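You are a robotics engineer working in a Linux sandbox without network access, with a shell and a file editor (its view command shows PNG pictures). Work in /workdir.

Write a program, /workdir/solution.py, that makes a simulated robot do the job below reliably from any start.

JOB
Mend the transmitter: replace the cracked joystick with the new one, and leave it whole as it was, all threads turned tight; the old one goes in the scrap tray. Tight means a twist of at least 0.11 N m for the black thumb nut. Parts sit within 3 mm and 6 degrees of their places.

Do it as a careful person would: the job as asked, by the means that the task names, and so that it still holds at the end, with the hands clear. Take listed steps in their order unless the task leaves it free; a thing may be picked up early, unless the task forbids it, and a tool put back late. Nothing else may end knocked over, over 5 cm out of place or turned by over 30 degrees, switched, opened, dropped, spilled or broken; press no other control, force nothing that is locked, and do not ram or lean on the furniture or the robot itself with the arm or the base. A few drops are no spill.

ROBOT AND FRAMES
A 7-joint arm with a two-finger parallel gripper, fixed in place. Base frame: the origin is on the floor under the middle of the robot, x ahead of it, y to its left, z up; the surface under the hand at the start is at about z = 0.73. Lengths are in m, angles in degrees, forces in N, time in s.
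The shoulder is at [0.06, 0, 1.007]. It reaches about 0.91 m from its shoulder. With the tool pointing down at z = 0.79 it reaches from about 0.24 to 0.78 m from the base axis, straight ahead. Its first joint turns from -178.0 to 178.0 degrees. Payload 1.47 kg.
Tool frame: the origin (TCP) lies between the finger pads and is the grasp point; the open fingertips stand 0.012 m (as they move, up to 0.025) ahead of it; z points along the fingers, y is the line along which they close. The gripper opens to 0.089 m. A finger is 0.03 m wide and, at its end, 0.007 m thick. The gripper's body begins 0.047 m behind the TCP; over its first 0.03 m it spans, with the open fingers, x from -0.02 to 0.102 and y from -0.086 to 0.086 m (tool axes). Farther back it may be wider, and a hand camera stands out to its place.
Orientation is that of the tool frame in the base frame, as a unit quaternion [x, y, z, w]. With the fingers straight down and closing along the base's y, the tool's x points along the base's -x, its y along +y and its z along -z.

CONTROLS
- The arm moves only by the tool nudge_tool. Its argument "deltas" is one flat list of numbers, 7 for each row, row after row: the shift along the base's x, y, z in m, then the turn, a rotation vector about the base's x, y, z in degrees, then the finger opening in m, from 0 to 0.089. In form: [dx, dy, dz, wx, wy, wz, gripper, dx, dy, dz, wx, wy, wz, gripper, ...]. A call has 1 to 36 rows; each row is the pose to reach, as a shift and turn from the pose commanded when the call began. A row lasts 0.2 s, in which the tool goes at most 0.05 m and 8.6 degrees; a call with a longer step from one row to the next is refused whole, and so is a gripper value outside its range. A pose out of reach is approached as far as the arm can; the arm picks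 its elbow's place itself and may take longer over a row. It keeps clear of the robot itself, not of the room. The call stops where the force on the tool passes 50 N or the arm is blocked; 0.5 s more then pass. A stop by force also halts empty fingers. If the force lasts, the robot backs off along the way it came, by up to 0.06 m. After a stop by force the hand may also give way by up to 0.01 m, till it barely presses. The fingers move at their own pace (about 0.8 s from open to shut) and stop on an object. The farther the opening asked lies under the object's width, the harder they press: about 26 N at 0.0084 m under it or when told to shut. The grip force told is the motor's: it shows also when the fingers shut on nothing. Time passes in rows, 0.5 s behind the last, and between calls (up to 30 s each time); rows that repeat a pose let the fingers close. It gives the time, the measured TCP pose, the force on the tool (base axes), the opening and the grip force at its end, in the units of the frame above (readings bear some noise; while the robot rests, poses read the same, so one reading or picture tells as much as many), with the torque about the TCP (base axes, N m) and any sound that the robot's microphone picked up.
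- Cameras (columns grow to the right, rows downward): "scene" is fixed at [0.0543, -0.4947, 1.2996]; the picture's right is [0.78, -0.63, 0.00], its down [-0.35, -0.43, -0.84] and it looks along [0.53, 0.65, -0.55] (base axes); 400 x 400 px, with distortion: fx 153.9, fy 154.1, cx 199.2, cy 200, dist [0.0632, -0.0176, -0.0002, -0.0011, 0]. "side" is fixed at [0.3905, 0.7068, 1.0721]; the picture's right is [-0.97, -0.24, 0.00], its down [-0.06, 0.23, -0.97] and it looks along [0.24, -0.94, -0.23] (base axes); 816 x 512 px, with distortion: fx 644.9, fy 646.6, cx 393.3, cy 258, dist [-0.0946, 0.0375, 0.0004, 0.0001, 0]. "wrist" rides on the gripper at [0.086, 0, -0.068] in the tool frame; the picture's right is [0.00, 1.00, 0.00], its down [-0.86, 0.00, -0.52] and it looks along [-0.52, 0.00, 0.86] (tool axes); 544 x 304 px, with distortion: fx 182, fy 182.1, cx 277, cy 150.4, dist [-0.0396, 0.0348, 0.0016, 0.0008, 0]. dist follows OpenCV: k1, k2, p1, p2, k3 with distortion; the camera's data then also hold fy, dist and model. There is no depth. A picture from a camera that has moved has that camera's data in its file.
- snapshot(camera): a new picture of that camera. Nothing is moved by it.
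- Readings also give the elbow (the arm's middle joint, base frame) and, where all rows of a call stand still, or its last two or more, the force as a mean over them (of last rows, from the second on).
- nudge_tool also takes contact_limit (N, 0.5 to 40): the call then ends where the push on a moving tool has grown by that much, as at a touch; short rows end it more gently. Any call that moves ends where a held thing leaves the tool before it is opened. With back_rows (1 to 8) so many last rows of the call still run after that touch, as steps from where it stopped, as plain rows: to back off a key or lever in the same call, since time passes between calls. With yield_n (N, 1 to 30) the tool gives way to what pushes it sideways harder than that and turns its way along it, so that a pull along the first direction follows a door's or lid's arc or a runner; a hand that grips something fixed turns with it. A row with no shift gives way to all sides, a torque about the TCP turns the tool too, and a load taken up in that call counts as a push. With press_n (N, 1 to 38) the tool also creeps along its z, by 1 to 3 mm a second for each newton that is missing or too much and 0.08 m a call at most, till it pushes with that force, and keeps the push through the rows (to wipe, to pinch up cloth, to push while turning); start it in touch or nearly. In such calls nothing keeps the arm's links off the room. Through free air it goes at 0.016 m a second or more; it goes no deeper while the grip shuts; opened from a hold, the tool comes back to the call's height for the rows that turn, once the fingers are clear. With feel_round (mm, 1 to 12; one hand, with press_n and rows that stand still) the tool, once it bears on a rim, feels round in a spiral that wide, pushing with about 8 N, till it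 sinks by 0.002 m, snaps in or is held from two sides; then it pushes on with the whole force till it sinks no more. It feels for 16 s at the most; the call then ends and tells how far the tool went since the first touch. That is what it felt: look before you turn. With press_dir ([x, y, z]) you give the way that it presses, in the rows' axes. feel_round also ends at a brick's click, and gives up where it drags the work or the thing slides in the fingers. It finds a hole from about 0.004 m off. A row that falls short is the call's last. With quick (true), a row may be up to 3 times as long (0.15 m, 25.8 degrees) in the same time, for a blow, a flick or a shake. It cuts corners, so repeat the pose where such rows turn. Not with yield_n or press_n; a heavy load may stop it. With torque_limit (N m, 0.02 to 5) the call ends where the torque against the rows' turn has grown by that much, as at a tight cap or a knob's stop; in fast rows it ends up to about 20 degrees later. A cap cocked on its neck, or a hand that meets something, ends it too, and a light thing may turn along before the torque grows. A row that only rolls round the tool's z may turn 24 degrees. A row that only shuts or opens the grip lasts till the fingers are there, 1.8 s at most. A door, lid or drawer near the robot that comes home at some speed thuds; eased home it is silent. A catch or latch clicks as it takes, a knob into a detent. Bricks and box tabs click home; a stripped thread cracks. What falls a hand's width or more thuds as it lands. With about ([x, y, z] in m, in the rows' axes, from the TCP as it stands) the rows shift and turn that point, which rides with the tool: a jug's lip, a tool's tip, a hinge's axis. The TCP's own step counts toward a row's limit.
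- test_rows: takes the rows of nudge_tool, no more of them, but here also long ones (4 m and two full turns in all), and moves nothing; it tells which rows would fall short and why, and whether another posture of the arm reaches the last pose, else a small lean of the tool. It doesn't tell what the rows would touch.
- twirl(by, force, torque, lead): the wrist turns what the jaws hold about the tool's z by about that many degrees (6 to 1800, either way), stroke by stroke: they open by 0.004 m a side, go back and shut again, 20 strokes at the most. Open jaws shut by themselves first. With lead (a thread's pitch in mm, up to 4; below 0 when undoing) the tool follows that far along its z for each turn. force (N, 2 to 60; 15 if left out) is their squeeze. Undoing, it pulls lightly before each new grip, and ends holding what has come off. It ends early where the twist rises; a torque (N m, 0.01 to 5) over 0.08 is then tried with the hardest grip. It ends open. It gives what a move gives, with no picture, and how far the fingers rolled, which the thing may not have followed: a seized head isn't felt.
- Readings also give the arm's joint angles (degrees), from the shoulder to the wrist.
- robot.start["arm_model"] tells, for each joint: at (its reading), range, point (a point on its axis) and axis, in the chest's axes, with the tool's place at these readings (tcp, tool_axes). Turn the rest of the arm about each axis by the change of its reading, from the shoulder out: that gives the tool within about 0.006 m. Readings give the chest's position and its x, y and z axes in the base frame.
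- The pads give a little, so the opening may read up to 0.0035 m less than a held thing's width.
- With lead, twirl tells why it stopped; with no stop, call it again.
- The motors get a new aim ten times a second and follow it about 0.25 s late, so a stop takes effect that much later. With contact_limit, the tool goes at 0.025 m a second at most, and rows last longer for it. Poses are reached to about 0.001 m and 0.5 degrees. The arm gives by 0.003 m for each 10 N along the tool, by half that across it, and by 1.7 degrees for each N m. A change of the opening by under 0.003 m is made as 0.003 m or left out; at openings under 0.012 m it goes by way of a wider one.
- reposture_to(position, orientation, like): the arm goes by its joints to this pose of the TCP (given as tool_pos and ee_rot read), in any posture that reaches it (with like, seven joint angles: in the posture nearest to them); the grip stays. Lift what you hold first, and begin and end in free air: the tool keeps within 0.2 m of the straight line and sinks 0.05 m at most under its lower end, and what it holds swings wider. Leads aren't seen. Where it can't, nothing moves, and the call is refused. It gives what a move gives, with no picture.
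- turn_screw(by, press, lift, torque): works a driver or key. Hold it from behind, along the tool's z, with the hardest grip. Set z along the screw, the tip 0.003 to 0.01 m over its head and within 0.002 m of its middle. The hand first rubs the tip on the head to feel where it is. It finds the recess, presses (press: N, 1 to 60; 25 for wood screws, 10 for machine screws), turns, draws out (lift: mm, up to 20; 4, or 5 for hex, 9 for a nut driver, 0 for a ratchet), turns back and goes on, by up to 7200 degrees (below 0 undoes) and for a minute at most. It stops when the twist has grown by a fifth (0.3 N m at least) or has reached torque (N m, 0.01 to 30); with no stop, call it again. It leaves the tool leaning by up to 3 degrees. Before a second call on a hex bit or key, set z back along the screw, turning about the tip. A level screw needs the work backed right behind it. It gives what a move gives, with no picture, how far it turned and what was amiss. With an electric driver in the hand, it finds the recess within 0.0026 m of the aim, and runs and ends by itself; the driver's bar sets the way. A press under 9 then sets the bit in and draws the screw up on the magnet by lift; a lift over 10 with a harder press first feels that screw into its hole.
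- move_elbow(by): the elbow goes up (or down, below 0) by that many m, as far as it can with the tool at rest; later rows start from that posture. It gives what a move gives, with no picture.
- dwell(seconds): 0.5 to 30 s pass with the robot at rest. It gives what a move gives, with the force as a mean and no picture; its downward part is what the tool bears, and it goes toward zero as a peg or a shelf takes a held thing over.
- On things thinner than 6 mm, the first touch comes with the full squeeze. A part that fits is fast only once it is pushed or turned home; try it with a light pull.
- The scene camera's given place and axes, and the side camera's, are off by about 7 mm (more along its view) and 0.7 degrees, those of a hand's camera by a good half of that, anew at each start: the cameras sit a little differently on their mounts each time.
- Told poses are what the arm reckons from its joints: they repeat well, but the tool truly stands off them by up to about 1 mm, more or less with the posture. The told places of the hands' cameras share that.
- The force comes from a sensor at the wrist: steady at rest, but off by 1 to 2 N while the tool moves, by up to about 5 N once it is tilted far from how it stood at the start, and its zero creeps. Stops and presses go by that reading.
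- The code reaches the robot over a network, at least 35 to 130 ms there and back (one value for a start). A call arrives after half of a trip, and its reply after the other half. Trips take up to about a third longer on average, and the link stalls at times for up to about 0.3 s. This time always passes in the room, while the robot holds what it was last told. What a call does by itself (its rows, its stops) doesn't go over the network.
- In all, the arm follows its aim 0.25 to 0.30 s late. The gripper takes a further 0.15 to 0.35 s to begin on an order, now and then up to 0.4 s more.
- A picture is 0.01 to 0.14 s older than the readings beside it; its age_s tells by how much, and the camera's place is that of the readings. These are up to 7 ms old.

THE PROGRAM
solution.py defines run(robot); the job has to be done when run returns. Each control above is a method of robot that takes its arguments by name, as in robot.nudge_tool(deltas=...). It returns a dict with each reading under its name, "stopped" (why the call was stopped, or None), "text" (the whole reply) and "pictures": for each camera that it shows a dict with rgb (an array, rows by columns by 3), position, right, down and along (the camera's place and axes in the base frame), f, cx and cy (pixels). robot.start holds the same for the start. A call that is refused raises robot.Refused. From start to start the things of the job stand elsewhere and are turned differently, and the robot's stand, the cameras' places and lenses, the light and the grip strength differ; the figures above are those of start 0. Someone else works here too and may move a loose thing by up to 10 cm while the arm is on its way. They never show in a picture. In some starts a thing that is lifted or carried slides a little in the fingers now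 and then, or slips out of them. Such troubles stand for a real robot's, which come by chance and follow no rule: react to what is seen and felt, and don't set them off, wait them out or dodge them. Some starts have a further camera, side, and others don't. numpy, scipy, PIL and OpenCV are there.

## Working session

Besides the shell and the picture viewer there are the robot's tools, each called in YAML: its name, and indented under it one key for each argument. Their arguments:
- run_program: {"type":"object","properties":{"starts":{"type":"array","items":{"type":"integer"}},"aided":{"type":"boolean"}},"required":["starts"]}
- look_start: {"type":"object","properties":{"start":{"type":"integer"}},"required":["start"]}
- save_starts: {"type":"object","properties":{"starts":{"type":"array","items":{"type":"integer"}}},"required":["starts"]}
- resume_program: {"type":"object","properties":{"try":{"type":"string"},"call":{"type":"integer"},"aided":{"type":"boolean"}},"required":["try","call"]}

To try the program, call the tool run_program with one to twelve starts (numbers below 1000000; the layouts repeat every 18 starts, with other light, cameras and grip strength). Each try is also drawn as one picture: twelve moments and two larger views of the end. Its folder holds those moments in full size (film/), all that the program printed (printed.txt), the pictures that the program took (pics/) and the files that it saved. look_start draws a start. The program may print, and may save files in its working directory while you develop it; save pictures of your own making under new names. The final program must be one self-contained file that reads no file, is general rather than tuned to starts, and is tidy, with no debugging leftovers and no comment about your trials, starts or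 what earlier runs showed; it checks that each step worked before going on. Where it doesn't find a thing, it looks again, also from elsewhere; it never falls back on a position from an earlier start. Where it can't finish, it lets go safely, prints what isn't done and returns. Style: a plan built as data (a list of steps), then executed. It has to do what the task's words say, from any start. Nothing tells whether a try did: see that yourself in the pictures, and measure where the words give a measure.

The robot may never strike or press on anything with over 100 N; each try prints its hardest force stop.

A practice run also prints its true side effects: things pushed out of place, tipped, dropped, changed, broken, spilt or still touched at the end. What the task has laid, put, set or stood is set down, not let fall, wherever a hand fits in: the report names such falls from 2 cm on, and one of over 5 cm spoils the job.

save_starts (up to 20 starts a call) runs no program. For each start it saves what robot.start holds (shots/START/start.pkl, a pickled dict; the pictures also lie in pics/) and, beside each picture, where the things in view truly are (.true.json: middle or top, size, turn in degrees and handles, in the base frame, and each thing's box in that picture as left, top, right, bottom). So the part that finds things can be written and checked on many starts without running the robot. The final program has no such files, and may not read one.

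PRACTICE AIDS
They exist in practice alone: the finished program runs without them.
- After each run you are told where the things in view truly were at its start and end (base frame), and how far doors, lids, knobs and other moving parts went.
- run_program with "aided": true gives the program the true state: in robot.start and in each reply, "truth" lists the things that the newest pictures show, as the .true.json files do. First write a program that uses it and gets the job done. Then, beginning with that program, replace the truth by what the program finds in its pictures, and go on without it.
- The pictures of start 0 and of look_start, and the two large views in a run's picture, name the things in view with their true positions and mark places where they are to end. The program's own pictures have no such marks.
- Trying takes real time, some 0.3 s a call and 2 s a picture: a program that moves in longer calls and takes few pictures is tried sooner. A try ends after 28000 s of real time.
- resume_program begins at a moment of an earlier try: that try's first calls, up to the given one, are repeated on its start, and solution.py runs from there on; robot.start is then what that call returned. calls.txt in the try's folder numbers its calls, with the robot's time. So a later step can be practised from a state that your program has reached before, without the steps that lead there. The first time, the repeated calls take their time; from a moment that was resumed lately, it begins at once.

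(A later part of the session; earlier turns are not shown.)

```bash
    return [Block(pose @ flat(z=low), half, high - low) for half, low, high in kind.boxes]


def tipped(kind, pose, lean):
    """Where a part is when it touches a pose's level, tipped as the tool is by that much more lean."""
    turned = pose @ frame(turn=(0, -lean, 0))
    return raised(turned, pose[2, 3] - carried(turned, kind.look.body.points)[:, 2].min())


def holds_of(kind):
    """The holds that keep the fingers off the part's foot, and off the table when it is stood up.

    The first is the plain one.
    """
    hand, holds = hand_points(kind.opening), []
    for pitch, offset, deeper in itertools.product(range(0, 200, 10), (0, 0.006, 0.0115, -0.006, -0.0115), (0, 0.008)):
        tool = pointing_down(kind.grip * UP, 0, pitch) @ flat(offset, 0, kind.depth + deeper - fingertip(kind.width))
        standing = tipped(kind, np.eye(4), min(pitch, MOST_LEAN) - pitch)
        if (carried(standing @ tool, hand)[:, 2].min() > 0.0015
                and blocks_of(kind, np.eye(4))[0].distance(carried(tool, hand)).min() > 0.0015):
            cost = 3 + 0.01 * pitch + 0.05 * max(pitch - MOST_LEAN, 0) + 100 * abs(offset) - 50 * deeper
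            holds.append(Hold(tool, pitch, cost if holds else 0))
    return holds


def recognise(views, look, seeds, guesses=()):
    """Fits a part that lies any way up, with its patch of colour near one of the seeds."""
    likely = likely_poses(views, look.body, look.filled, seeds, look.colour_z * UP)
    middle = frame(np.median(look.body.points, 0) * UP)
    fits = [fit(views, joined(look.body, look.marks), guess, (0.004,) * 3 + (12,) * 3, (7, 4, 3, 2, 2))
            for guess in [*guesses, *likely, *(likely[0] @ middle @ spin @ inverse(middle) for spin in SPINS)]]
    return max(fits, key=lambda found: (found.score - 0.35) * math.sqrt(found.samples))


class Part:
    def __init__(self, name, kind, seat, parking, seated=True):
        self.name, self.kind = name, kind
        self.seat = seat            # its place, in the transmitter's frame
        self.parking = parking      # where it is best put aside, in the same frame
        self.seated = seated
        self.lost = False           # whether it has fallen since it was last seen
        self.pose = None            # where it was last seen or held
        self.holds = holds_of(kind)
        self.hold = self.holds[0]   # how it was last taken
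        self.in_hand = None         # its pose in the tool's frame

    @property
    def upright(self):
        return tilt_of(self.pose) < 8

    @property
    def middle(self):
        return carried(self.pose, self.kind.look.colour_z * UP)

    def hand_on(self, pose):
        """The tool pose that has the part in the plain hold when it stands at a pose."""
        return pose @ self.holds[0].tool


# ---------------------------------------------------------------- the job

class Job:
    TRAVEL = 0.135          # TCP over the table: the empty hand clears all that stands there
    SEEN = 0.6              # the least score of a fit that is believed
    TIGHT = 0.11            # N m

    def __init__(self, robot):
        self.arm = Arm(robot)
        self.mount = np.eye(4)
        self.table = TABLE_GUESS
        self.case = self.tray = self.sound_seat = self.map = None
        self.overviews = []
        self.occupied = []          # places on the table that turned out not to be bare
        self.failed = []            # tool poses of grasps that came to nothing
        self.taken = None
        self.parts = {part.name: part for part in (
            Part("left nut", NUT_KIND, flat(0, STUD_Y, PLATE_THICKNESS), (-0.15, 0.06)),
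            Part("right nut", NUT_KIND, flat(0, -STUD_Y, PLATE_THICKNESS), (-0.15, -0.06)),
            Part("plate", PLATE_KIND, flat(), (-0.23, 0)),
            Part("old joystick", OLD_KIND, None, (-0.15, -0.16)),
            Part("new joystick", NEW_KIND, None, (-0.1, 0.19), seated=False))}

    @property
    def held(self):
        return self.taken if self.arm.held_width else None

    # ------------------------------------------------------------ what stands where

    def seat_pose(self, part, turn=0.0):
        return self.case @ part.seat @ flat(yaw=turn)

    def pose_of(self, part):
        return self.seat_pose(part) if part.seated else part.pose

    def case_block(self):
        return Block(self.case @ flat(-0.022, 0, -CASE_HEIGHT), (0.068, 0.093), CASE_HEIGHT)

    def tray_floor(self):
        return Block(self.tray, (0.055, 0.065), 0.003)

    def blocks(self, but=None):
        """Everything known on the table, as boxes."""
        blocks = [self.case_block(), Block(self.case_block().pose, (0.074, 0.104), 0.024),
                  Block(self.case @ flat(0.06, 0, -0.025), (0.02, 0.006), 0.025)]
        blocks += [Block(self.case @ flat(0, y), (0.003, 0.003), STUD_HEIGHT) for y in (-STUD_Y, STUD_Y)]
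        if self.sound_seat is not None:
            blocks += blocks_of(NEW_KIND, self.case @ self.sound_seat)
            blocks += [block for part in self.parts.values() if part is not but and not part.lost
                       and self.pose_of(part) is not None for block in blocks_of(part.kind, self.pose_of(part))]
        if self.tray is not None:
            blocks.append(self.tray_floor())
            for side in (-1, 1):
                blocks += [Block(self.tray @ flat(side * 0.053), (0.002, 0.065), 0.024),
                           Block(self.tray @ flat(0, side * 0.063), (0.055, 0.002), 0.024)]
        return blocks

    def surfaces(self):
        """The boxes on whose tops a loose part may lie, lowest first."""
        tops = [Block(flat(z=self.table), (2.0, 2.0), 0.0)]
        if self.tray is not None:
            tops.append(self.tray_floor())
        tops.append(self.case_block())
        if self.parts["plate"].seated:
            tops.append(blocks_of(PLATE_KIND, self.case)[0])
        return tops

    def support(self, points):
        """The height of the surface under points."""
        return np.max([(top.pose[2, 3] + top.height) * (top.beside(points) == 0) for top in self.surfaces()], 0)

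    def is_twin(self, part, points):
        """Which points lie where another part of the same kind is known to be."""
        twins = [self.pose_of(other) for other in self.parts.values()
                 if other is not part and other.kind is part.kind and not other.lost]
        if part.kind is NEW_KIND:
            twins.append(self.case @ self.sound_seat)
        return np.any([np.linalg.norm(points[..., :2] - twin[:2, 3], axis=-1) < 0.003 + part.kind.width / 2
                       for twin in twins], 0)

    # ------------------------------------------------------------ moving

    def rise(self):
        if self.arm.pose[2, 3] < self.table + self.TRAVEL - 0.003:
            self.arm.move(at_height(self.arm.aim, self.table + self.TRAVEL), 0.02)

    def carrying_height(self, goal):
        """The least height of the TCP at which the held part gets over all on its way to a goal."""
        part, start = self.held, self.arm.aim
        load = np.vstack([block.points(0.008) for block in blocks_of(part.kind, part.in_hand)])
        way = [start] + self.arm.path(start, at_height(goal, start[2, 3]), 0.012)
        points = np.vstack([carried(at_height(tool, 0), np.vstack([load, hand_points(self.arm.gap)])) for tool in way])
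        height, blocks = self.table + 0.066 - points[:, 2].min(), self.blocks(part)
        while height < self.table + 0.2 and self.map.clearance(points + height * UP, blocks) < 0.008:
            height += 0.004
        return height

    def travel(self, goal):
        """Goes up, across, and stops over a goal. A held part is carried low, so that it cannot fall far."""
        if self.held:
            height = self.carrying_height(goal)
            self.arm.move(at_height(self.arm.aim, max(height, self.arm.aim[2, 3])), 0.02)
            self.arm.move(at_height(goal, max(goal[2, 3], height)), 0.025)
        else:
            self.rise()
            self.arm.move(at_height(goal, max(goal[2, 3], self.table + self.TRAVEL)))

    def descend(self, goal):
        """Goes down where nothing should be in the way."""
        if self.arm.feel_to(goal) and self.arm.feel_to(goal):
            raise Trouble("the hand met something on its way down")

    def lower(self, goal):
        """Lowers the held part till it rests; tells how far over the goal that is."""
        for _ in range(3):
            touched = self.arm.feel_to(raised(goal, -0.004), 0.001, 3.0)
            left = self.arm.pose[2, 3] - goal[2, 3]
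            if not touched or left < 0.0015:
                break
        return left

    # ------------------------------------------------------------ looking

    def look(self):
        """A picture, in which a held part counts as part of the hand only if it is then hidden."""
        return self.arm.picture(self.mount)

    def hide_held(self, view):
        for block in blocks_of(self.held.kind, view.tool @ self.held.in_hand) if self.held else ():
            view.hide(block._replace(half=np.add(block.half, 0.002)).points())

    def overlook(self, angle):
        return pointing_down((*(SHOULDER + 0.56 * heading(angle))[:2], self.table + 0.32), angle, 20)

    def views_from_above(self, angle):
        views = []
        for turn in (-24, 0, 24):
            self.travel(self.overlook(angle + turn))
            views.append(self.look())
        return views

    def views_round(self, place, distance):
        """Pictures of a place from five sides, from no nearer than is safe."""
        self.rise()
        self.arm.opening = Arm.WIDE_OPEN
        lean = lean_to_reach((*place[:2], self.table + self.TRAVEL), azimuth(place))
        axis = pointing_down(place, azimuth(place), 50 if lean is None else lean)
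        blocks, hand = self.blocks(), hand_points(Arm.WIDE_OPEN)
        sweep = np.vstack([carried(axis @ flat(yaw=turn), hand) for turn in range(-144, 145, 12)])
        while distance < 0.2 and self.map.clearance(sweep - distance * axis[:3, 2], blocks) < 0.012:
            distance += 0.006
        way = 1 if self.arm.reply["joint angles"][6] > 0 else -1
        poses = [drawn_in(axis @ flat(z=-distance, yaw=way * turn), WRIST_REACH) for turn in (144, 72, 0, -72, -144)]
        self.travel(poses[0])
        self.descend(poses[0])
        views = []
        for pose in poses:
            self.arm.move(pose)
            views.append(self.look())
        return views

    def track(self, view):
        """Follows the transmitter, which has some play in its cradle."""
        self.hide_held(view)
        found = fit([view], CASE_AND_PLATE if self.parts["plate"].seated else CASE,
                    at_height(self.case, self.table + CASE_HEIGHT), (0.001, 0.001, 0.0004, 0.1, 0.1, 0.7))
        if found.score > self.SEEN:
            self.case = levelled(found.pose)
        return found.score > self.SEEN

    def spot(self, part, view):
        """Seeks a loose part in a picture, where it was and then standing elsewhere; tells whether it is there."""
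        kind, look = part.kind, part.kind.look
        if part.pose is not None and not part.upright:
            slack = (0.0015,) * 3 + (2,) * 3
            return fit([view], joined(look.body, look.marks), part.pose, slack).score > 0.6 * look.sure
        slack = (0.004, 0.004, 0.0003, 0.1, 0.1, 0.01 if kind is NUT_KIND else 12)

        def best(guesses, least):
            fits = [fit([view], look.outline, guess, slack) for guess in guesses]
            return best_of(found for found in fits if found.score > least and not self.is_twin(part, found.pose[:3, 3]))

        found = best([] if part.pose is None else [part.pose], 0.5)
        if found.score < self.SEEN:
            found = best_of([found, best(
                [at_height(patch, z) @ flat(yaw=turn)
                 for z in {top.pose[2, 3] + top.height for top in self.surfaces()}
                 for patch in blobs(view, look.colour, z + look.colour_z, look.length, look.breadth)
                 if self.support(patch[:3, 3]) == z for turn in ((0, 30, 60) if kind.symmetry == 90 else (0,))],
                0.75 if kind is NUT_KIND else self.SEEN)])
        if found.pose is not None:
            part.pose = at_height(levelled(found.pose), found.pose[2, 3])
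        return found.pose is not None

    def spot_tray(self, view):
        guesses = [at_height(patch, self.table) @ flat(yaw=turn) for turn in (0, 90)
                   for patch in blobs(view, is_red, self.table + 0.015, (0.10, 0.19), (0.07, 0.16))]
        found = best_of(fit([view], TRAY, guess, (0.008, 0.008, 0.001, 0.1, 0.1, 6), (9, 6, 4, 3, 2))
                        for guess in guesses + ([] if self.tray is None else [self.tray]))
        if found.score > self.SEEN:
            self.tray = at_height(levelled(found.pose), self.table)
        return found.score > self.SEEN

    def search(self, name, spot, last):
        """Looks for a thing from high over its last place, and then from elsewhere."""
        around = azimuth((self.case if last is None else last)[:3, 3])
        for turn in (0, 25, -25, 55, -55):
            self.travel(self.overlook(around + turn))
            if spot(self.look()):
                return
        raise Trouble(f"the {name} is nowhere to be seen")

    def seeds(self, part, views, place, radius):
        """The points round a place, just over what lies there, that have a part's colour."""
        points = self.map.points[self.map.free & (np.linalg.norm(self.map.points - place, axis=-1) < radius)]
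        points[:, 2] = self.support(points)
        rises = np.arange(0.005, 0.014 if part.kind is NUT_KIND else 0.06, 0.004)
        seeds = coloured(views, part.kind.look.colour, points[:, None] + rises[:, None] * UP)
        return seeds[~(self.is_twin(part, seeds) | np.zeros(len(seeds), bool))]

    def inspect(self, part):
        """Finds a part that may lie any way up: from round its last place, then from high above."""
        look, last = part.kind.look, part.middle
        part.lost = True
        for turn in (None, 0, 40, -40):
            if turn is None:
                views = self.views_round(np.array([*last[:2], self.table]), 0.15)
            else:
                views = self.views_from_above(azimuth(last) + turn)
            seeds = self.seeds(part, views, last, 0.2 if turn is None else 0.45)
            for _ in range(3):
                rough = recognise(views, look, seeds) if len(seeds) else best_of([])
                if rough.score < 0.6 * look.sure:
                    break
                if self.confirm(part, rough.pose):
                    return
                seeds = seeds[np.linalg.norm(seeds - part.middle, axis=1) > 0.015]
        part.pose = frame(last)
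        raise Trouble(f"the {part.name} is nowhere to be seen")

    def confirm(self, part, pose):
        """Looks closely at what may be a fallen part, and tells whether it is."""
        look = part.kind.look
        part.pose, part.lost = pose, False
        middle = part.middle
        part.lost = True
        views = self.views_round(middle, 0.025 + part.kind.boxes[-1][2])
        found = recognise(views, look, lattice(middle - 0.006, middle + 0.006, 0.003), [pose])
        if found.score < look.sure or self.is_twin(part, found.pose[:3, 3]):
            return False
        part.pose, part.lost = found.pose, False
        if part.upright:
            part.pose = levelled(part.pose)
        elif part.kind is NUT_KIND:
            part.pose = part.pose @ flat(yaw=math.degrees(math.atan2(part.pose[2, 1], part.pose[2, 0])))
        return True

    def locate(self, part):
        """Finds a loose part from where the hand is, or else from elsewhere."""
        if part.lost or not self.spot(part, self.look()):
            self.inspect(part)

    def check_grip(self, view):
        """Measures how a part sits in the plain hold; tells whether it is seen there."""
        part = self.held
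        outline, slack = part.kind.look.outline, part.kind.play
        guess = view.tool @ part.in_hand
        found = fit([view], outline, guess, slack)
        if found.score < 0.8:
            found = best_of([found] + [fit([view], outline, guess @ frame((x, 0, 0), (0, turn, 0)), slack)
                                       for x in (-0.008, -0.004, 0.004, 0.008) for turn in (-10, 0, 10)])
        if found.score > 0.5:
            part.pose, part.in_hand = found.pose, inverse(view.tool) @ found.pose
        return found.score > 0.5

    # ------------------------------------------------------------ taking

    def best_grasp(self, part):
        """How to take a loose part: the turn of its frame, and the hold."""
        options = []
        for turn, hold in itertools.product(range(0, 360, part.kind.symmetry), part.holds):
            tool = part.pose @ flat(yaw=turn) @ hold.tool
            lean, roll = 180 - tilt_of(tool), abs(wrapped(yaw_of(tool) - azimuth(tool[:3, 3])))
            if lean < 55 and stretch(at_height(tool, self.table + self.TRAVEL)) < WRIST_REACH:
                tried = sum(shift < 0.01 and angle < 20 for shift, angle in (mismatch(tool, f) for f in self.failed))
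                options.append((hold.cost + 0.05 * lean + 2.5 * (roll / 180) ** 2 + 3 * tried, turn, hold, tool))
        if not options:
            raise Trouble(f"the {part.name} is out of reach")
        blocks, hand = self.blocks(part), hand_points(part.kind.width + 0.014)

        def cost(option):
            tool = option[-1]
            near, drawn_back = (self.map.clearance(carried(tool @ flat(z=z), hand), blocks) for z in (0, -0.006))
            return option[0] + 20 * (near < 0.001) - 1000 * min(drawn_back, 0.007)

        return min(sorted(options, key=lambda option: option[0])[:300], key=cost)[1:3]

    def grasp_pose(self, part):
        """The tool pose for a loose part's hold, short of the wrist's limit; the jaws square the part up."""
        tool = part.pose @ part.hold.tool
        roll = wrapped(yaw_of(tool) - azimuth(tool[:3, 3]))
        pivot = frame(carried(part.pose, part.kind.grip * UP))
        return pivot @ flat(yaw=np.clip(roll, -166, 166) - roll) @ inverse(pivot) @ tool

    def approach(self, part):
        """Brings the open fingers round a loose part; tells whether it stayed where it was seen."""
        back = 0.008 + part.kind.boxes[-1][2]
        self.travel(self.grasp_pose(part) @ flat(z=-back))
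        if not part.upright:
            self.descend(self.grasp_pose(part) @ flat(z=-back))
        for distance, tolerance in ((back, 0.008), (0.0, 0.008), (None, 0.004))[0 if part.upright else 1:]:
            before = part.pose
            if not self.spot(part, self.look()):
                part.lost = True
            shift, angle = mismatch(before, part.pose)
            if part.lost or shift > tolerance or angle > 12:
                return False
            if distance is not None:
                self.descend(self.grasp_pose(part) @ flat(z=-distance))
        return True

    def take_loose(self, part):
        for _ in range(6):
            if part.lost:
                self.inspect(part)
            turn, part.hold = self.best_grasp(part)
            part.pose = part.pose @ flat(yaw=turn)
            self.failed.append(self.grasp_pose(part))
            self.rise()
            self.arm.opening = part.kind.width + 0.014
            if self.approach(part):
                self.close_on(part)
                self.failed.clear()
                return
        raise Trouble(f"the {part.name} could not be taken")

    def close_on(self, part):
        self.taken, part.in_hand = part, inverse(part.hold.tool)
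        self.arm.grip(part.kind.width)

    def let_go(self):
        part = self.held
        part.pose = self.arm.pose @ part.in_hand
        self.arm.jaws(part.kind.opening)
        self.taken = None

    def lift(self, by, force):
        """Draws the part that was just gripped up and free; lets it be if it sticks."""
        part, start = self.held, self.arm.aim
        seated, part.seated = part.seated, False
        if not self.arm.feel_to(raised(start, by), 0.002, force):
            return True
        self.arm.feel_to(start, 0.001)
        self.let_go()
        part.seated, part.lost = seated, not seated
        return False

    def hover_over_seat(self, part, turn=0.0):
        """Brings the open hand down round a part that sits on the transmitter."""
        self.rise()
        self.arm.opening = part.kind.opening
        self.travel(part.hand_on(self.seat_pose(part, turn)))
        if not self.track(self.look()):
            raise Trouble("the transmitter is not seen where it was")
        part.pose, part.hold = self.seat_pose(part, turn), part.holds[0]
        goal = raised(part.hand_on(part.pose), 0.0015 * (part.kind is NUT_KIND))
        self.arm.move(at_height(goal, self.table + 0.118))
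        self.descend(goal)

    def turn_for(self, nut, way):
        """The hand's turn at a stud that leaves the wrist room for strokes this way round."""
        return wrapped(azimuth(self.seat_pose(nut)[:3, 3]) - 25 * way - yaw_of(self.case))

    def recentre(self, nut, turn):
        """Puts the open jaws back on the stud's axis."""
        goal = raised(nut.hand_on(self.seat_pose(nut, turn)), 0.0015)
        self.arm.move(at_height(goal, np.clip(self.arm.pose[2, 3], goal[2, 3], goal[2, 3] + 0.004)))

    def unscrew(self, nut):
        turn = self.turn_for(nut, 1)
        self.hover_over_seat(nut, turn)
        for force in (30, 30, 30, 60, 60):
            self.arm.twirl(by=-900, force=force, lead=-THREAD_PITCH)
            if self.arm.grips(nut.kind.width):
                self.close_on(nut)
                if self.lift(0.012, 6.0):
                    return
            self.recentre(nut, turn)
        raise Trouble(f"the {nut.name} does not come off")

    def take(self, part):
        """Takes a part off the transmitter, or from wherever it lies."""
        if self.held is part:
            return
        if part.seated and part.kind is NUT_KIND:
            return self.unscrew(part)
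        if part.seated:
            self.hover_over_seat(part)
            self.close_on(part)
        else:
            self.take_loose(part)
        if not self.lift(part.kind.hover, 12.0):
            raise Trouble(f"the {part.name} sticks")

    def take_plainly(self, part):
        """Takes a part in the plain hold; one that lies awkwardly is stood up on the table first."""
        for _ in range(5):
            self.take(part)
            if part.hold is part.holds[0] and self.check_grip(self.look()):
                return
            self.park()
        raise Trouble(f"the {part.name} could not be stood up")

    # ------------------------------------------------------------ setting down

    def free_place(self, part):
        """An upright pose on the bare table where a part can be put from its hold, and taken again."""
        kind, lean = part.kind, min(part.hold.pitch, MOST_LEAN)
        blocks, hand = self.blocks(part) + self.occupied, hand_points(kind.width + 0.014)
        points = self.map.points[(self.map.radius > 0.32 + 0.0022 * lean) & (self.map.radius < 0.63)][::3]
        points[:, 2] = self.table
        half = kind.boxes[0][0]
        for share in (-1, -0.5, 0, 0.5, 1):
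            along = points + share * (half[1] - half[0]) * self.case[:3, 1]
            room = np.min([self.map.room[self.map.cells(along)]] + [block.distance(along) for block in blocks], 0)
            points = points[room > kind.room]
        wish = carried(self.case, (*part.parking, 0))
        for point in points[np.argsort(np.linalg.norm(points - wish, axis=1))]:
            pose = flat(*point, azimuth(point) if lean else yaw_of(self.case))
            tool = tipped(kind, pose, lean - part.hold.pitch) @ part.hold.tool
            if self.map.clearance(carried(raised(tool, 0.008), hand), blocks) > 0.008:
                return pose
        raise Trouble(f"there is no room for the {part.name}")

    def is_bare(self, view, block):
        rgb, seen = view.colours(grid_of(block.pose, np.add(block.half, 0.015), 0.003))
        return seen.sum() < 20 or table_colour(rgb[seen], np.median(rgb[seen], 0)).mean() > 0.95

    def set_down(self, pose, lean):
        """Sets the held part down at a pose under the hand, with the tool at a lean, and looks how it stands."""
        part = self.held
        goal = tipped(part.kind, pose, lean - part.hold.pitch) @ inverse(part.in_hand)
        self.descend(raised(goal, 0.012))
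        if self.lower(goal) > 0.008:
            self.occupied.append(blocks_of(part.kind, pose)[0])
            raise Trouble(f"the {part.name} came to rest on something")
        self.let_go()
        part.pose, part.lost = pose, part.lost or abs(lean - part.hold.pitch) > 30
        self.travel(part.hand_on(pose) @ frame(turn=(0, min(lean, 30), 0)))
        self.locate(part)

    def park(self):
        """Puts the held part on the table, as near to upright as the hand can lean."""
        part = self.held
        lean = min(part.hold.pitch, MOST_LEAN)
        for _ in range(4):
            pose = self.free_place(part)
            self.travel(tipped(part.kind, pose, lean - part.hold.pitch) @ inverse(part.in_hand))
            view = self.look()
            part.lost = part.hold is part.holds[0] and not self.check_grip(view)
            self.hide_held(view)
            place = blocks_of(part.kind, pose)[0]
            if self.is_bare(view, place):
                break
            self.occupied.append(place)
        self.set_down(pose, lean)

    def place_in_tray(self):
        """A pose on the tray's floor, square with its walls, and the lean that it takes to reach it."""
        outward = azimuth(self.tray[:3, 3])
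        pose = flat(*self.tray[:2, 3], self.table + 0.003, outward + wrapped(yaw_of(self.tray) - outward, 90))
        pose = pose @ flat(-np.clip(np.linalg.norm(pose[:2, 3] - SHOULDER[:2]) - 0.66, 0, 0.02))
        lean = lean_to_reach((*pose[:2, 3], self.table + self.TRAVEL), yaw_of(pose))
        if lean is None:
            raise Trouble("the tray is out of reach")
        return pose, lean

    # ------------------------------------------------------------ fitting

    def seating_goal(self, part, turn, first):
        """Looks, and gives the tool pose that puts the held part in its seat."""
        view = self.look()
        seen = self.check_grip(view)
        self.track(view)
        seat = self.seat_pose(part, turn)
        goal = seat @ inverse(part.in_hand)
        shift, angle = mismatch(goal, part.hand_on(seat))
        if not seen or shift > 0.007 or angle > 6 or part.kind is NUT_KIND and mismatch(first, part.in_hand)[0] > 0.0009:
            raise Trouble(f"the {part.name} slid in the fingers")
        return goal

    def insert(self, part, turn=0.0, rest=0.0):
        """Lowers the held part into its seat, where it should come to rest that much over it."""
        first, hover = part.in_hand, part.kind.hover
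        self.travel(self.seat_pose(part, turn) @ inverse(first))
        self.descend(raised(self.seating_goal(part, turn, first), hover))
        for _ in range(4):
            goal = raised(self.seating_goal(part, turn, first), rest)
            self.arm.move(raised(goal, hover - rest - 0.002))
            if self.lower(goal) > 0.0028:
                self.arm.feel_round()
            off = self.arm.pose[:3, 3] - goal[:3, 3]
            if abs(off[2]) < 0.0028 and np.linalg.norm(off[:2]) < 0.004:
                return
            self.arm.move(at_height(self.arm.aim, goal[2, 3] + hover - rest), 0.005)
        raise Trouble(f"the {part.name} does not go into its seat")

    def height_of_nut(self, nut):
        """How far a nut on its stud stands over its seat, as seen from the hand."""
        view = self.look()
        self.track(view)
        found = best_of(fit([view], NUT_RIM, raised(self.seat_pose(nut), z), (0.0002, 0.0002, 0.003, 0.01, 0.01, 0.01))
                        for z in (0.0, 0.003, 0.006))
        if found.score < 0.5:
            raise Trouble(f"the {nut.name} is not seen on its stud")
        return found.pose[2, 3] - self.seat_pose(nut)[2, 3]

    # ------------------------------------------------------------ the steps

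    def find_transmitter(self):
        self.arm.jaws(Arm.WIDE_OPEN)
        first, top = azimuth(self.arm.pose[:3, 3]), self.table + CASE_HEIGHT
        self.arm.unfold_to(self.overlook(first))
        for turn in (0, 35, -35, 70, -70):
            self.arm.move(self.overlook(first + turn))
            view, look = self.look(), PLATE_KIND.look
            found = best_of(
                fit([view], CASE_AND_PLATE, at_height(patch, top) @ flat(yaw=end), (0.005, 0.005, 0.004, 0.3, 0.3, 3))
                for patch in blobs(view, is_orange, top + PLATE_THICKNESS, look.length, look.breadth)
                for end in (0, 180))
            if found.score > 0.75:
                self.case = at_height(levelled(found.pose), top)
                return
        raise Trouble("the transmitter is nowhere to be seen")

    def survey(self):
        self.overviews = self.views_from_above(azimuth(self.case[:3, 3]))
        self.map = TableMap(self.overviews, self.table)

    def feel_table(self):
        goal = self.free_place(self.parts["left nut"]) @ pointing_down((0, 0, 0), 0)
        self.arm.opening = 0.02
        self.travel(goal)
        self.arm.move(raised(goal, 0.09))
        for step in (0.002, 0.0005):
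            if not self.arm.feel_to(goal, step, 3.0):
                raise Trouble("the table was not felt")
            level = self.arm.pose[2, 3] - fingertip(self.arm.gap)
            self.arm.move(raised(self.arm.aim, 0.003))
        if abs(level - TABLE_GUESS) > 0.015:
            self.occupied.append(Block(levelled(goal), (0.02, 0.02), 0.02))
            raise Trouble("what was felt is not the table")
        self.table = level
        self.case = at_height(self.case, level + CASE_HEIGHT)

    def calibrate(self):
        self.rise()
        self.arm.opening = Arm.WIDE_OPEN
        views = []
        for x, y, yaw in ((-0.04, 0.08, 0), (-0.02, -0.02, 90), (0, 0, 135),
                          (-0.04, -0.08, 0), (-0.02, 0.02, -90), (0, 0, -135)):
            self.travel(self.case @ pointing_down((x, y, self.TRAVEL - CASE_HEIGHT), yaw))
            views.append(self.look())
        found = fit(views, CASE_AND_PLATE, self.case, (0.01, 0.01, 1e-5, 0.05, 0.05, 3),
                    (14, 12, 9, 6, 4, 3, 2, 2), (0.005,) * 3 + (0.3,) * 3)
        if found.score < 0.8:
            raise Trouble("the pictures of the transmitter do not agree")
        self.case, self.mount = levelled(found.pose), found.mount
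        for view in views + self.overviews:
            view.mount = self.mount
        self.pick_cracked(views)

    def pick_cracked(self, views):
        """The cracked joystick is the one whose ring lacks the colour of a sound one."""
        def soundness(side):
            ring = carried(self.case, circle((0, side * POCKET_Y, 0.0128), 0.016, TEAL).points)[None]
            return np.mean([is_teal(view.colours(ring)[0]).mean() for view in views])

        side = min((LEFT, RIGHT), key=soundness)
        self.sound_seat = flat(0, -side * POCKET_Y, -POCKET_DEPTH)
        for name in ("old joystick", "new joystick"):
            self.parts[name].seat = flat(0, side * POCKET_Y, -POCKET_DEPTH, 90 * side)

    def find_spares(self):
        new = self.parts["new joystick"]
        if not any(self.spot(new, view) for view in reversed(self.overviews)):
            self.search(new.name, lambda view: self.spot(new, view), None)
        if not any(self.spot_tray(view) for view in self.overviews):
            self.search("tray", self.spot_tray, None)
        self.map = TableMap(self.overviews, self.table, self.blocks())

    def put_aside(self, name):
        part = self.parts[name]
        if part.lost:
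            self.inspect(part)
        if (part.seated or not part.upright or part.pose[2, 3] > self.table + 0.002
                or self.case_block().beside(part.middle) < 0.04):
            self.take(part)
            self.park()

    def scrap(self, name):
        part = self.parts[name]
        self.take_plainly(part)
        for _ in range(4):
            pose, lean = self.place_in_tray()
            self.travel(tipped(part.kind, pose, lean) @ inverse(part.in_hand))
            view, before = self.look(), self.tray
            part.lost = not self.check_grip(view)
            self.hide_held(view)
            if not self.spot_tray(view):
                self.search("tray", self.spot_tray, self.tray)
            elif mismatch(before, self.tray)[0] < 0.01:
                break
        else:
            raise Trouble("the tray is not where it was seen")
        self.set_down(*self.place_in_tray())
        if not self.is_scrapped(part):
            raise Trouble(f"the {name} is not in the tray")

    def is_scrapped(self, part):
        return part.middle[2] < self.table + 0.035 and Block(self.tray, (0.035, 0.045), 0).beside(part.middle) == 0

    def fit_part(self, name):
        part = self.parts[name]
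        self.travel(part.hand_on(self.seat_pose(part)))
        self.track(self.look())
        self.take_plainly(part)
        self.insert(part)
        self.let_go()
        self.rise()
        view = self.look()
        self.track(view)
        found = fit([view], part.kind.look.outline, self.seat_pose(part), (0.002, 0.002, 0.002, 2, 2, 3))
        shift, angle = mismatch(found.pose, self.seat_pose(part))
        part.seated = found.score > self.SEEN and shift < 0.002 and angle < 3
        if not part.seated:
            part.lost = True
            raise Trouble(f"the {name} does not sit in its place")

    def screw_on(self, name):
        nut = self.parts[name]
        turn = self.turn_for(nut, -1)
        if nut.seated:
            self.hover_over_seat(nut, turn)
        else:
            self.take_plainly(nut)
            self.insert(nut, turn, rest=0.005)
            nut.seated, self.taken = True, None
        for _ in range(5):
            reply = self.arm.twirl(by=900, force=15, lead=THREAD_PITCH, torque=0.15)
            self.recentre(nut, turn)
            if "twist" in (reply["stopped"] or ""):
                break
        self.rise()
        if self.height_of_nut(nut) > 0.002:
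            raise Trouble(f"the {name} has not run down")

    def tighten(self, name):
        """Turns the nut on until the fingers ride over its corners, and reads the twist."""
        nut = self.parts[name]
        self.hover_over_seat(nut, self.turn_for(nut, -1))
        zero = self.arm.twist
        self.arm.jaws(0.0)
        twists = [self.arm.roll(4) - zero for _ in range(28)]
        self.arm.jaws(nut.kind.opening)
        self.rise()
        twist = np.convolve(twists, np.ones(3) / 3, "valid").max()
        print(f"the {name} holds against {twist:.2f} N m")
        if twist < 1.15 * self.TIGHT:
            raise Trouble(f"the {name} is not tight")

    def withdraw(self):
        self.rise()
        self.arm.opening = Arm.WIDE_OPEN
        self.arm.move(self.overlook(azimuth(self.case[:3, 3])))

    def recover(self):
        """Leaves the hand empty and high, with whatever it held set down on the table."""
        if self.held:
            self.park()
        elif self.taken:
            part, self.taken = self.taken, None
            part.pose, part.lost = self.arm.pose @ part.in_hand, not part.seated
        self.arm.jaws(min(max(self.arm.opening, self.arm.gap + 0.008), Arm.WIDE_OPEN))
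        self.rise()


PLAN = [
    ("find the transmitter", Job.find_transmitter),
    ("map the table", Job.survey),
    ("feel the table's height", Job.feel_table),
    ("calibrate the camera and tell the cracked joystick", Job.calibrate),
    ("find the new joystick and the tray", Job.find_spares),
    ("take the left nut off", Job.put_aside, "left nut"),
    ("take the right nut off", Job.put_aside, "right nut"),
    ("take the face plate off", Job.put_aside, "plate"),
    ("put the cracked joystick in the tray", Job.scrap, "old joystick"),
    ("fit the new joystick", Job.fit_part, "new joystick"),
    ("put the face plate back", Job.fit_part, "plate"),
    ("screw the left nut on", Job.screw_on, "left nut"),
    ("screw the right nut on", Job.screw_on, "right nut"),
    ("tighten the left nut", Job.tighten, "left nut"),
    ("tighten the right nut", Job.tighten, "right nut"),
    ("take the hand away", Job.withdraw),
]
ATTEMPTS = 7


def attempt(robot, action, *arguments):
    """Runs an action, and tells whether it went through."""
    try:
        action(*arguments)
    except (Trouble, robot.Refused) as trouble:
        print("trouble:", trouble)
        return False
    return True


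def run(robot):
    job = Job(robot)
    for index, (title, action, *arguments) in enumerate(PLAN):
        for _ in range(ATTEMPTS):
            if attempt(robot, action, job, *arguments):
                break
            any(attempt(robot, job.recover) for _ in range(3))
        else:
            print("not done:", "; ".join(step[0] for step in PLAN[index:]))
            return
    print("done: the transmitter is mended")
EOF
python - <<'EOF'
s=open('/workdir/src/a_vision.py').read()
s=s.replace("NUT = joined(NUT_HOLE, circle((0, 0, 0.0127), 0.00833, BLACK, RIM, 0.0015))","NUT_RIM = circle((0, 0, 0.0127), 0.00833, BLACK, RIM, 0.0015)\nNUT = joined(NUT_HOLE, NUT_RIM)")
s=s.replace("""    uprights((0.0086, 0.0086), 0.0086, 0.0035, 0.0127, BLACK, 0.002),
    circle((0, 0, 0.0127), 0.00833, BLACK, RIM, 0.002))""","""    uprights((0.0086, 0.0086), 0.0086, 0.0035, 0.0127, BLACK, 0.002), NUT_RIM)""")
open('/workdir/src/a_vision.py','w').write(s)
EOF
./build.sh; cd v; cat > d5.py <<'EOF'
from d1 import *
import time
def mkjob(d,V):
    j=Job.__new__(Job); j.mount=V[0].mount; j.table=V[0].d['table']; j.case=V[0].d['case']; j.tray=d['tray']; j.occupied=[]; j.failed=[]; j.taken=None
    j.parts={n:Part(n,{'left nut':NUT_KIND,'right nut':NUT_KIND,'plate':PLATE_KIND,'old joystick':OLD_KIND,'new joystick':NEW_KIND}[n],p[2],(-.15,0),p[1]) for n,p in d['parts'].items()}
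    for n,p in d['parts'].items(): j.parts[n].pose=p[0]
    j.sound_seat=flat(0,-j.parts['old joystick'].seat[1,3],-POCKET_DEPTH)
    ov=[View(x['pic'],x['gap'],j.mount) for x in map(load,sorted(glob.glob('../runs/%s/p0*.pkl'%d['run']))[1:4])]
    j.map=TableMap(ov,j.table,j.blocks()); return j
if __name__=='__main__':
    C=cases(); which=sys.argv[1]
    for i,d in enumerate(C):
        V=views(d,which); j=mkjob(d,V); part=j.parts[d['name']]; look=part.kind.look; h=part.kind.boxes[-1][2]
        tr=d['truth']; c=np.array(tr['centre']); t0=time.time()
        seeds=lattice(c-.006,c+.006,.003)+(0,0,look.colour_z-h/2 if tr['tilt']<60 else 0) if which=='close' else j.seeds(part,V,d['hand'][:3,3],.2)
        if not len(seeds): print(i,'none'); continue
        f=recognise(V,look,seeds); e=(carried(f.pose,(0,0,h/2))-c)*1e3; g=''
        if which=='close':
            part.pose=f.pose
            if part.upright: part.pose=levelled(part.pose)
            elif part.kind is NUT_KIND: part.pose = part.pose @ flat(yaw=math.degrees(math.atan2(part.pose[2, 1], part.pose[2, 0])))
            t1=time.time()
            try:
                turn,hold=j.best_grasp(part); tool=part.pose@flat(yaw=turn)@hold.tool; part.hold=hold
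                o=carried(inverse(hold.tool),part.kind.grip*UP)
                g='G p%d x%.0f d%.0f lean%.0f roll%.0f clr%.1f %.0fs'%(hold.pitch,o[0]*1e3,(fingertip(part.kind.width)-o[2])*1e3,180-tilt_of(tool),wrapped(yaw_of(tool)-azimuth(tool[:3,3])),1e3*j.map.clearance(carried(tool,hand_points(part.kind.width+.014)),j.blocks(part)),time.time()-t1)
                t1=time.time(); p=j.free_place(part); g+=' r%.2f %.0fs'%(np.linalg.norm(p[:2,3]-SHOULDER[:2]),time.time()-t1)
            except Trouble as t: g+=str(t)
        print(i,d['name'][:9],'x','fit %.2f alt 0'%f.score,'err',np.round(e,1),'tilt %.0f/%d'%(tilt_of(f.pose),tr['tilt']),'%.0fs'%(time.time()-t0),g)
EOF
for w in close high; do OMP_NUM_THREADS=1 python d5.py $w > /tmp/$w.txt 2>&1 & done; wait; paste <(sh cmp.sh | sed 's,/0 e, e,g') <(sed 's/.*tilt [^ ]* //' /tmp/close.txt)
```

```text
0 old joyst 0.60 e1 1/0 | NONE	10s G p0 x0 d2 lean0 roll-42 clr19.7 0s r0.43 0s
1 new joyst 0.69 e1 0/0 | 0.78 e1 0/0	11s G p0 x0 d2 lean0 roll-87 clr19.1 0s r0.43 0s
2 left nut 0.77 e1 179/180 | 0.87 e1 176/180	9s G p180 x-12 d4 lean1 roll20 clr2.7 0s r0.48 0s
3 right nut 0.73 e1 95/90 | 0.79 e1 90/90	9s G p90 x-12 d4 lean5 roll136 clr2.3 0s r0.48 0s
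4 old joyst 0.64 e1 1/0 | 0.68 e1 0/0	10s G p0 x0 d2 lean0 roll86 clr19.1 0s r0.48 0s
5 old joyst 0.66 e1 33/33 | 0.66 e1 33/33	10s G p20 x-0 d2 lean22 roll-94 clr3.4 0s r0.58 0s
6 new joyst 0.11 e18 140/120 BAD | 0.44 e3 119/120	10s G p130 x0 d2 lean22 roll-47 clr4.8 0s r0.59 0s
7 plate x 0.82 e1 0/0 | 0.87 e1 0/0	9s G p0 x0 d7 lean0 roll-16 clr4.8 0s r0.36 0s
8 left nut 0.80 e1 90/90 | 0.44 e199 69/90 BAD	8s G p90 x-12 d4 lean0 roll13 clr4.4 0s r0.48 0s
9 right nut 0.83 e1 2/0 | 0.90 e1 9/0	8s G p0 x0 d4 lean0 roll-97 clr2.6 0s r0.37 0s
10 new joyst 0.64 e1 90/90 | 0.68 e1 89/90	10s G p70 x-0 d10 lean20 roll118 clr10.1 0s r0.60 0s
11 plate x 0.71 e0 41/42 | 0.67 e0 41/42	9s G p40 x-11 d7 lean1 roll7 clr16.8 0s r0.41 0s
12 left nut 0.97 e1 1/0 | 0.98 e1 2/0	9s G p0 x0 d4 lean0 roll-13 clr2.4 0s r0.41 0s
13 right nut 0.67 e1 88/90 | 0.78 e1 18/90 BAD	9s G p80 x-12 d4 lean8 roll-113 clr1.3 0s r0.47 0s
14 new joyst 0.75 e1 0/0 | 0.79 e1 0/0	11s G p0 x0 d2 lean0 roll-45 clr7.4 0s r0.40 0s
15 left nut 0.64 e1 88/90 | 0.73 e1 91/90	9s G p70 x-12 d4 lean18 roll-85 clr0.0 0s r0.48 0s
16 plate x 0.74 e18 133/48 BAD | 0.68 e19 132/48 BAD	10s G p90 x-12 d15 lean43 roll-179 clr0.0 0s r0.47 0s
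17 left nut 0.83 e1 1/0 | 0.88 e1 3/0	9s G p0 x0 d4 lean0 roll59 clr2.9 0s r0.42 0s
18 right nut 0.90 e1 1/0 | 0.82 e1 3/0	9s G p0 x0 d4 lean0 roll71 clr2.8 0s r0.42 0s
19 new joyst 0.55 e1 89/90 | 0.57 e1 89/90	11s G p70 x-0 d10 lean19 roll-113 clr8.0 0s r0.48 0s
20 old joyst 0.61 e1 1/0 | 0.61 e0 0/0	10s G p0 x0 d2 lean0 roll90 clr19.1 0s r0.51 0s
21 new joyst 0.48 e1 89/90 | 0.47 e1 88/90	11s the new joystick is out of reach
22 left nut 0.97 e1 1/0 | 0.40 e76 136/0 BAD	9s G p0 x0 d4 lean0 roll9 clr2.7 0s r0.48 0s
23 plate x 0.78 e0 30/31 | 0.83 e18 150/31 BAD	10s G p30 x-11 d7 lean1 roll5 clr12.4 0s r0.39 0s
24 left nut 0.89 e0 0/0 | 0.47 e242 85/0 BAD	9s G p0 x0 d4 lean0 roll11 clr2.6 0s r0.41 0s
25 left nut 0.81 e1 89/90 | 0.89 e1 91/90	8s G p90 x-12 d4 lean1 roll-180 clr4.6 0s r0.48 0s
26 right nut 0.70 e1 47/47 | 0.89 e1 44/47	8s G p60 x-12 d4 lean13 roll39 clr4.0 0s r0.46 0s
27 new joyst 0.73 e1 0/0 | 0.87 e1 1/0	10s G p0 x0 d2 lean0 roll39 clr19.6 0s r0.40 0s
28 plate x 0.71 e1 47/48 | 0.80 e19 131/48 BAD	10s G p0 x0 d7 lean47 roll11 clr8.3 0s r0.36 0s
29 left nut 0.56 e1 2/0 | 0.92 e284 4/0 BAD	8s G p0 x12 d4 lean0 roll10 clr-0.5 0s r0.41 0s
30 left nut 0.84 e1 7/0 | 0.49 e40 83/0 BAD	9s G p0 x0 d4 lean0 roll20 clr2.7 0s r0.48 0s
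31 right nut 0.76 e1 179/179 | 0.74 e1 176/179	9s G p180 x-12 d4 lean1 roll17 clr2.6 0s r0.48 0s
32 new joyst 0.73 e1 1/1 | 0.79 e1 1/1	10s G p0 x0 d2 lean0 roll20 clr17.3 0s r0.47 0s
```

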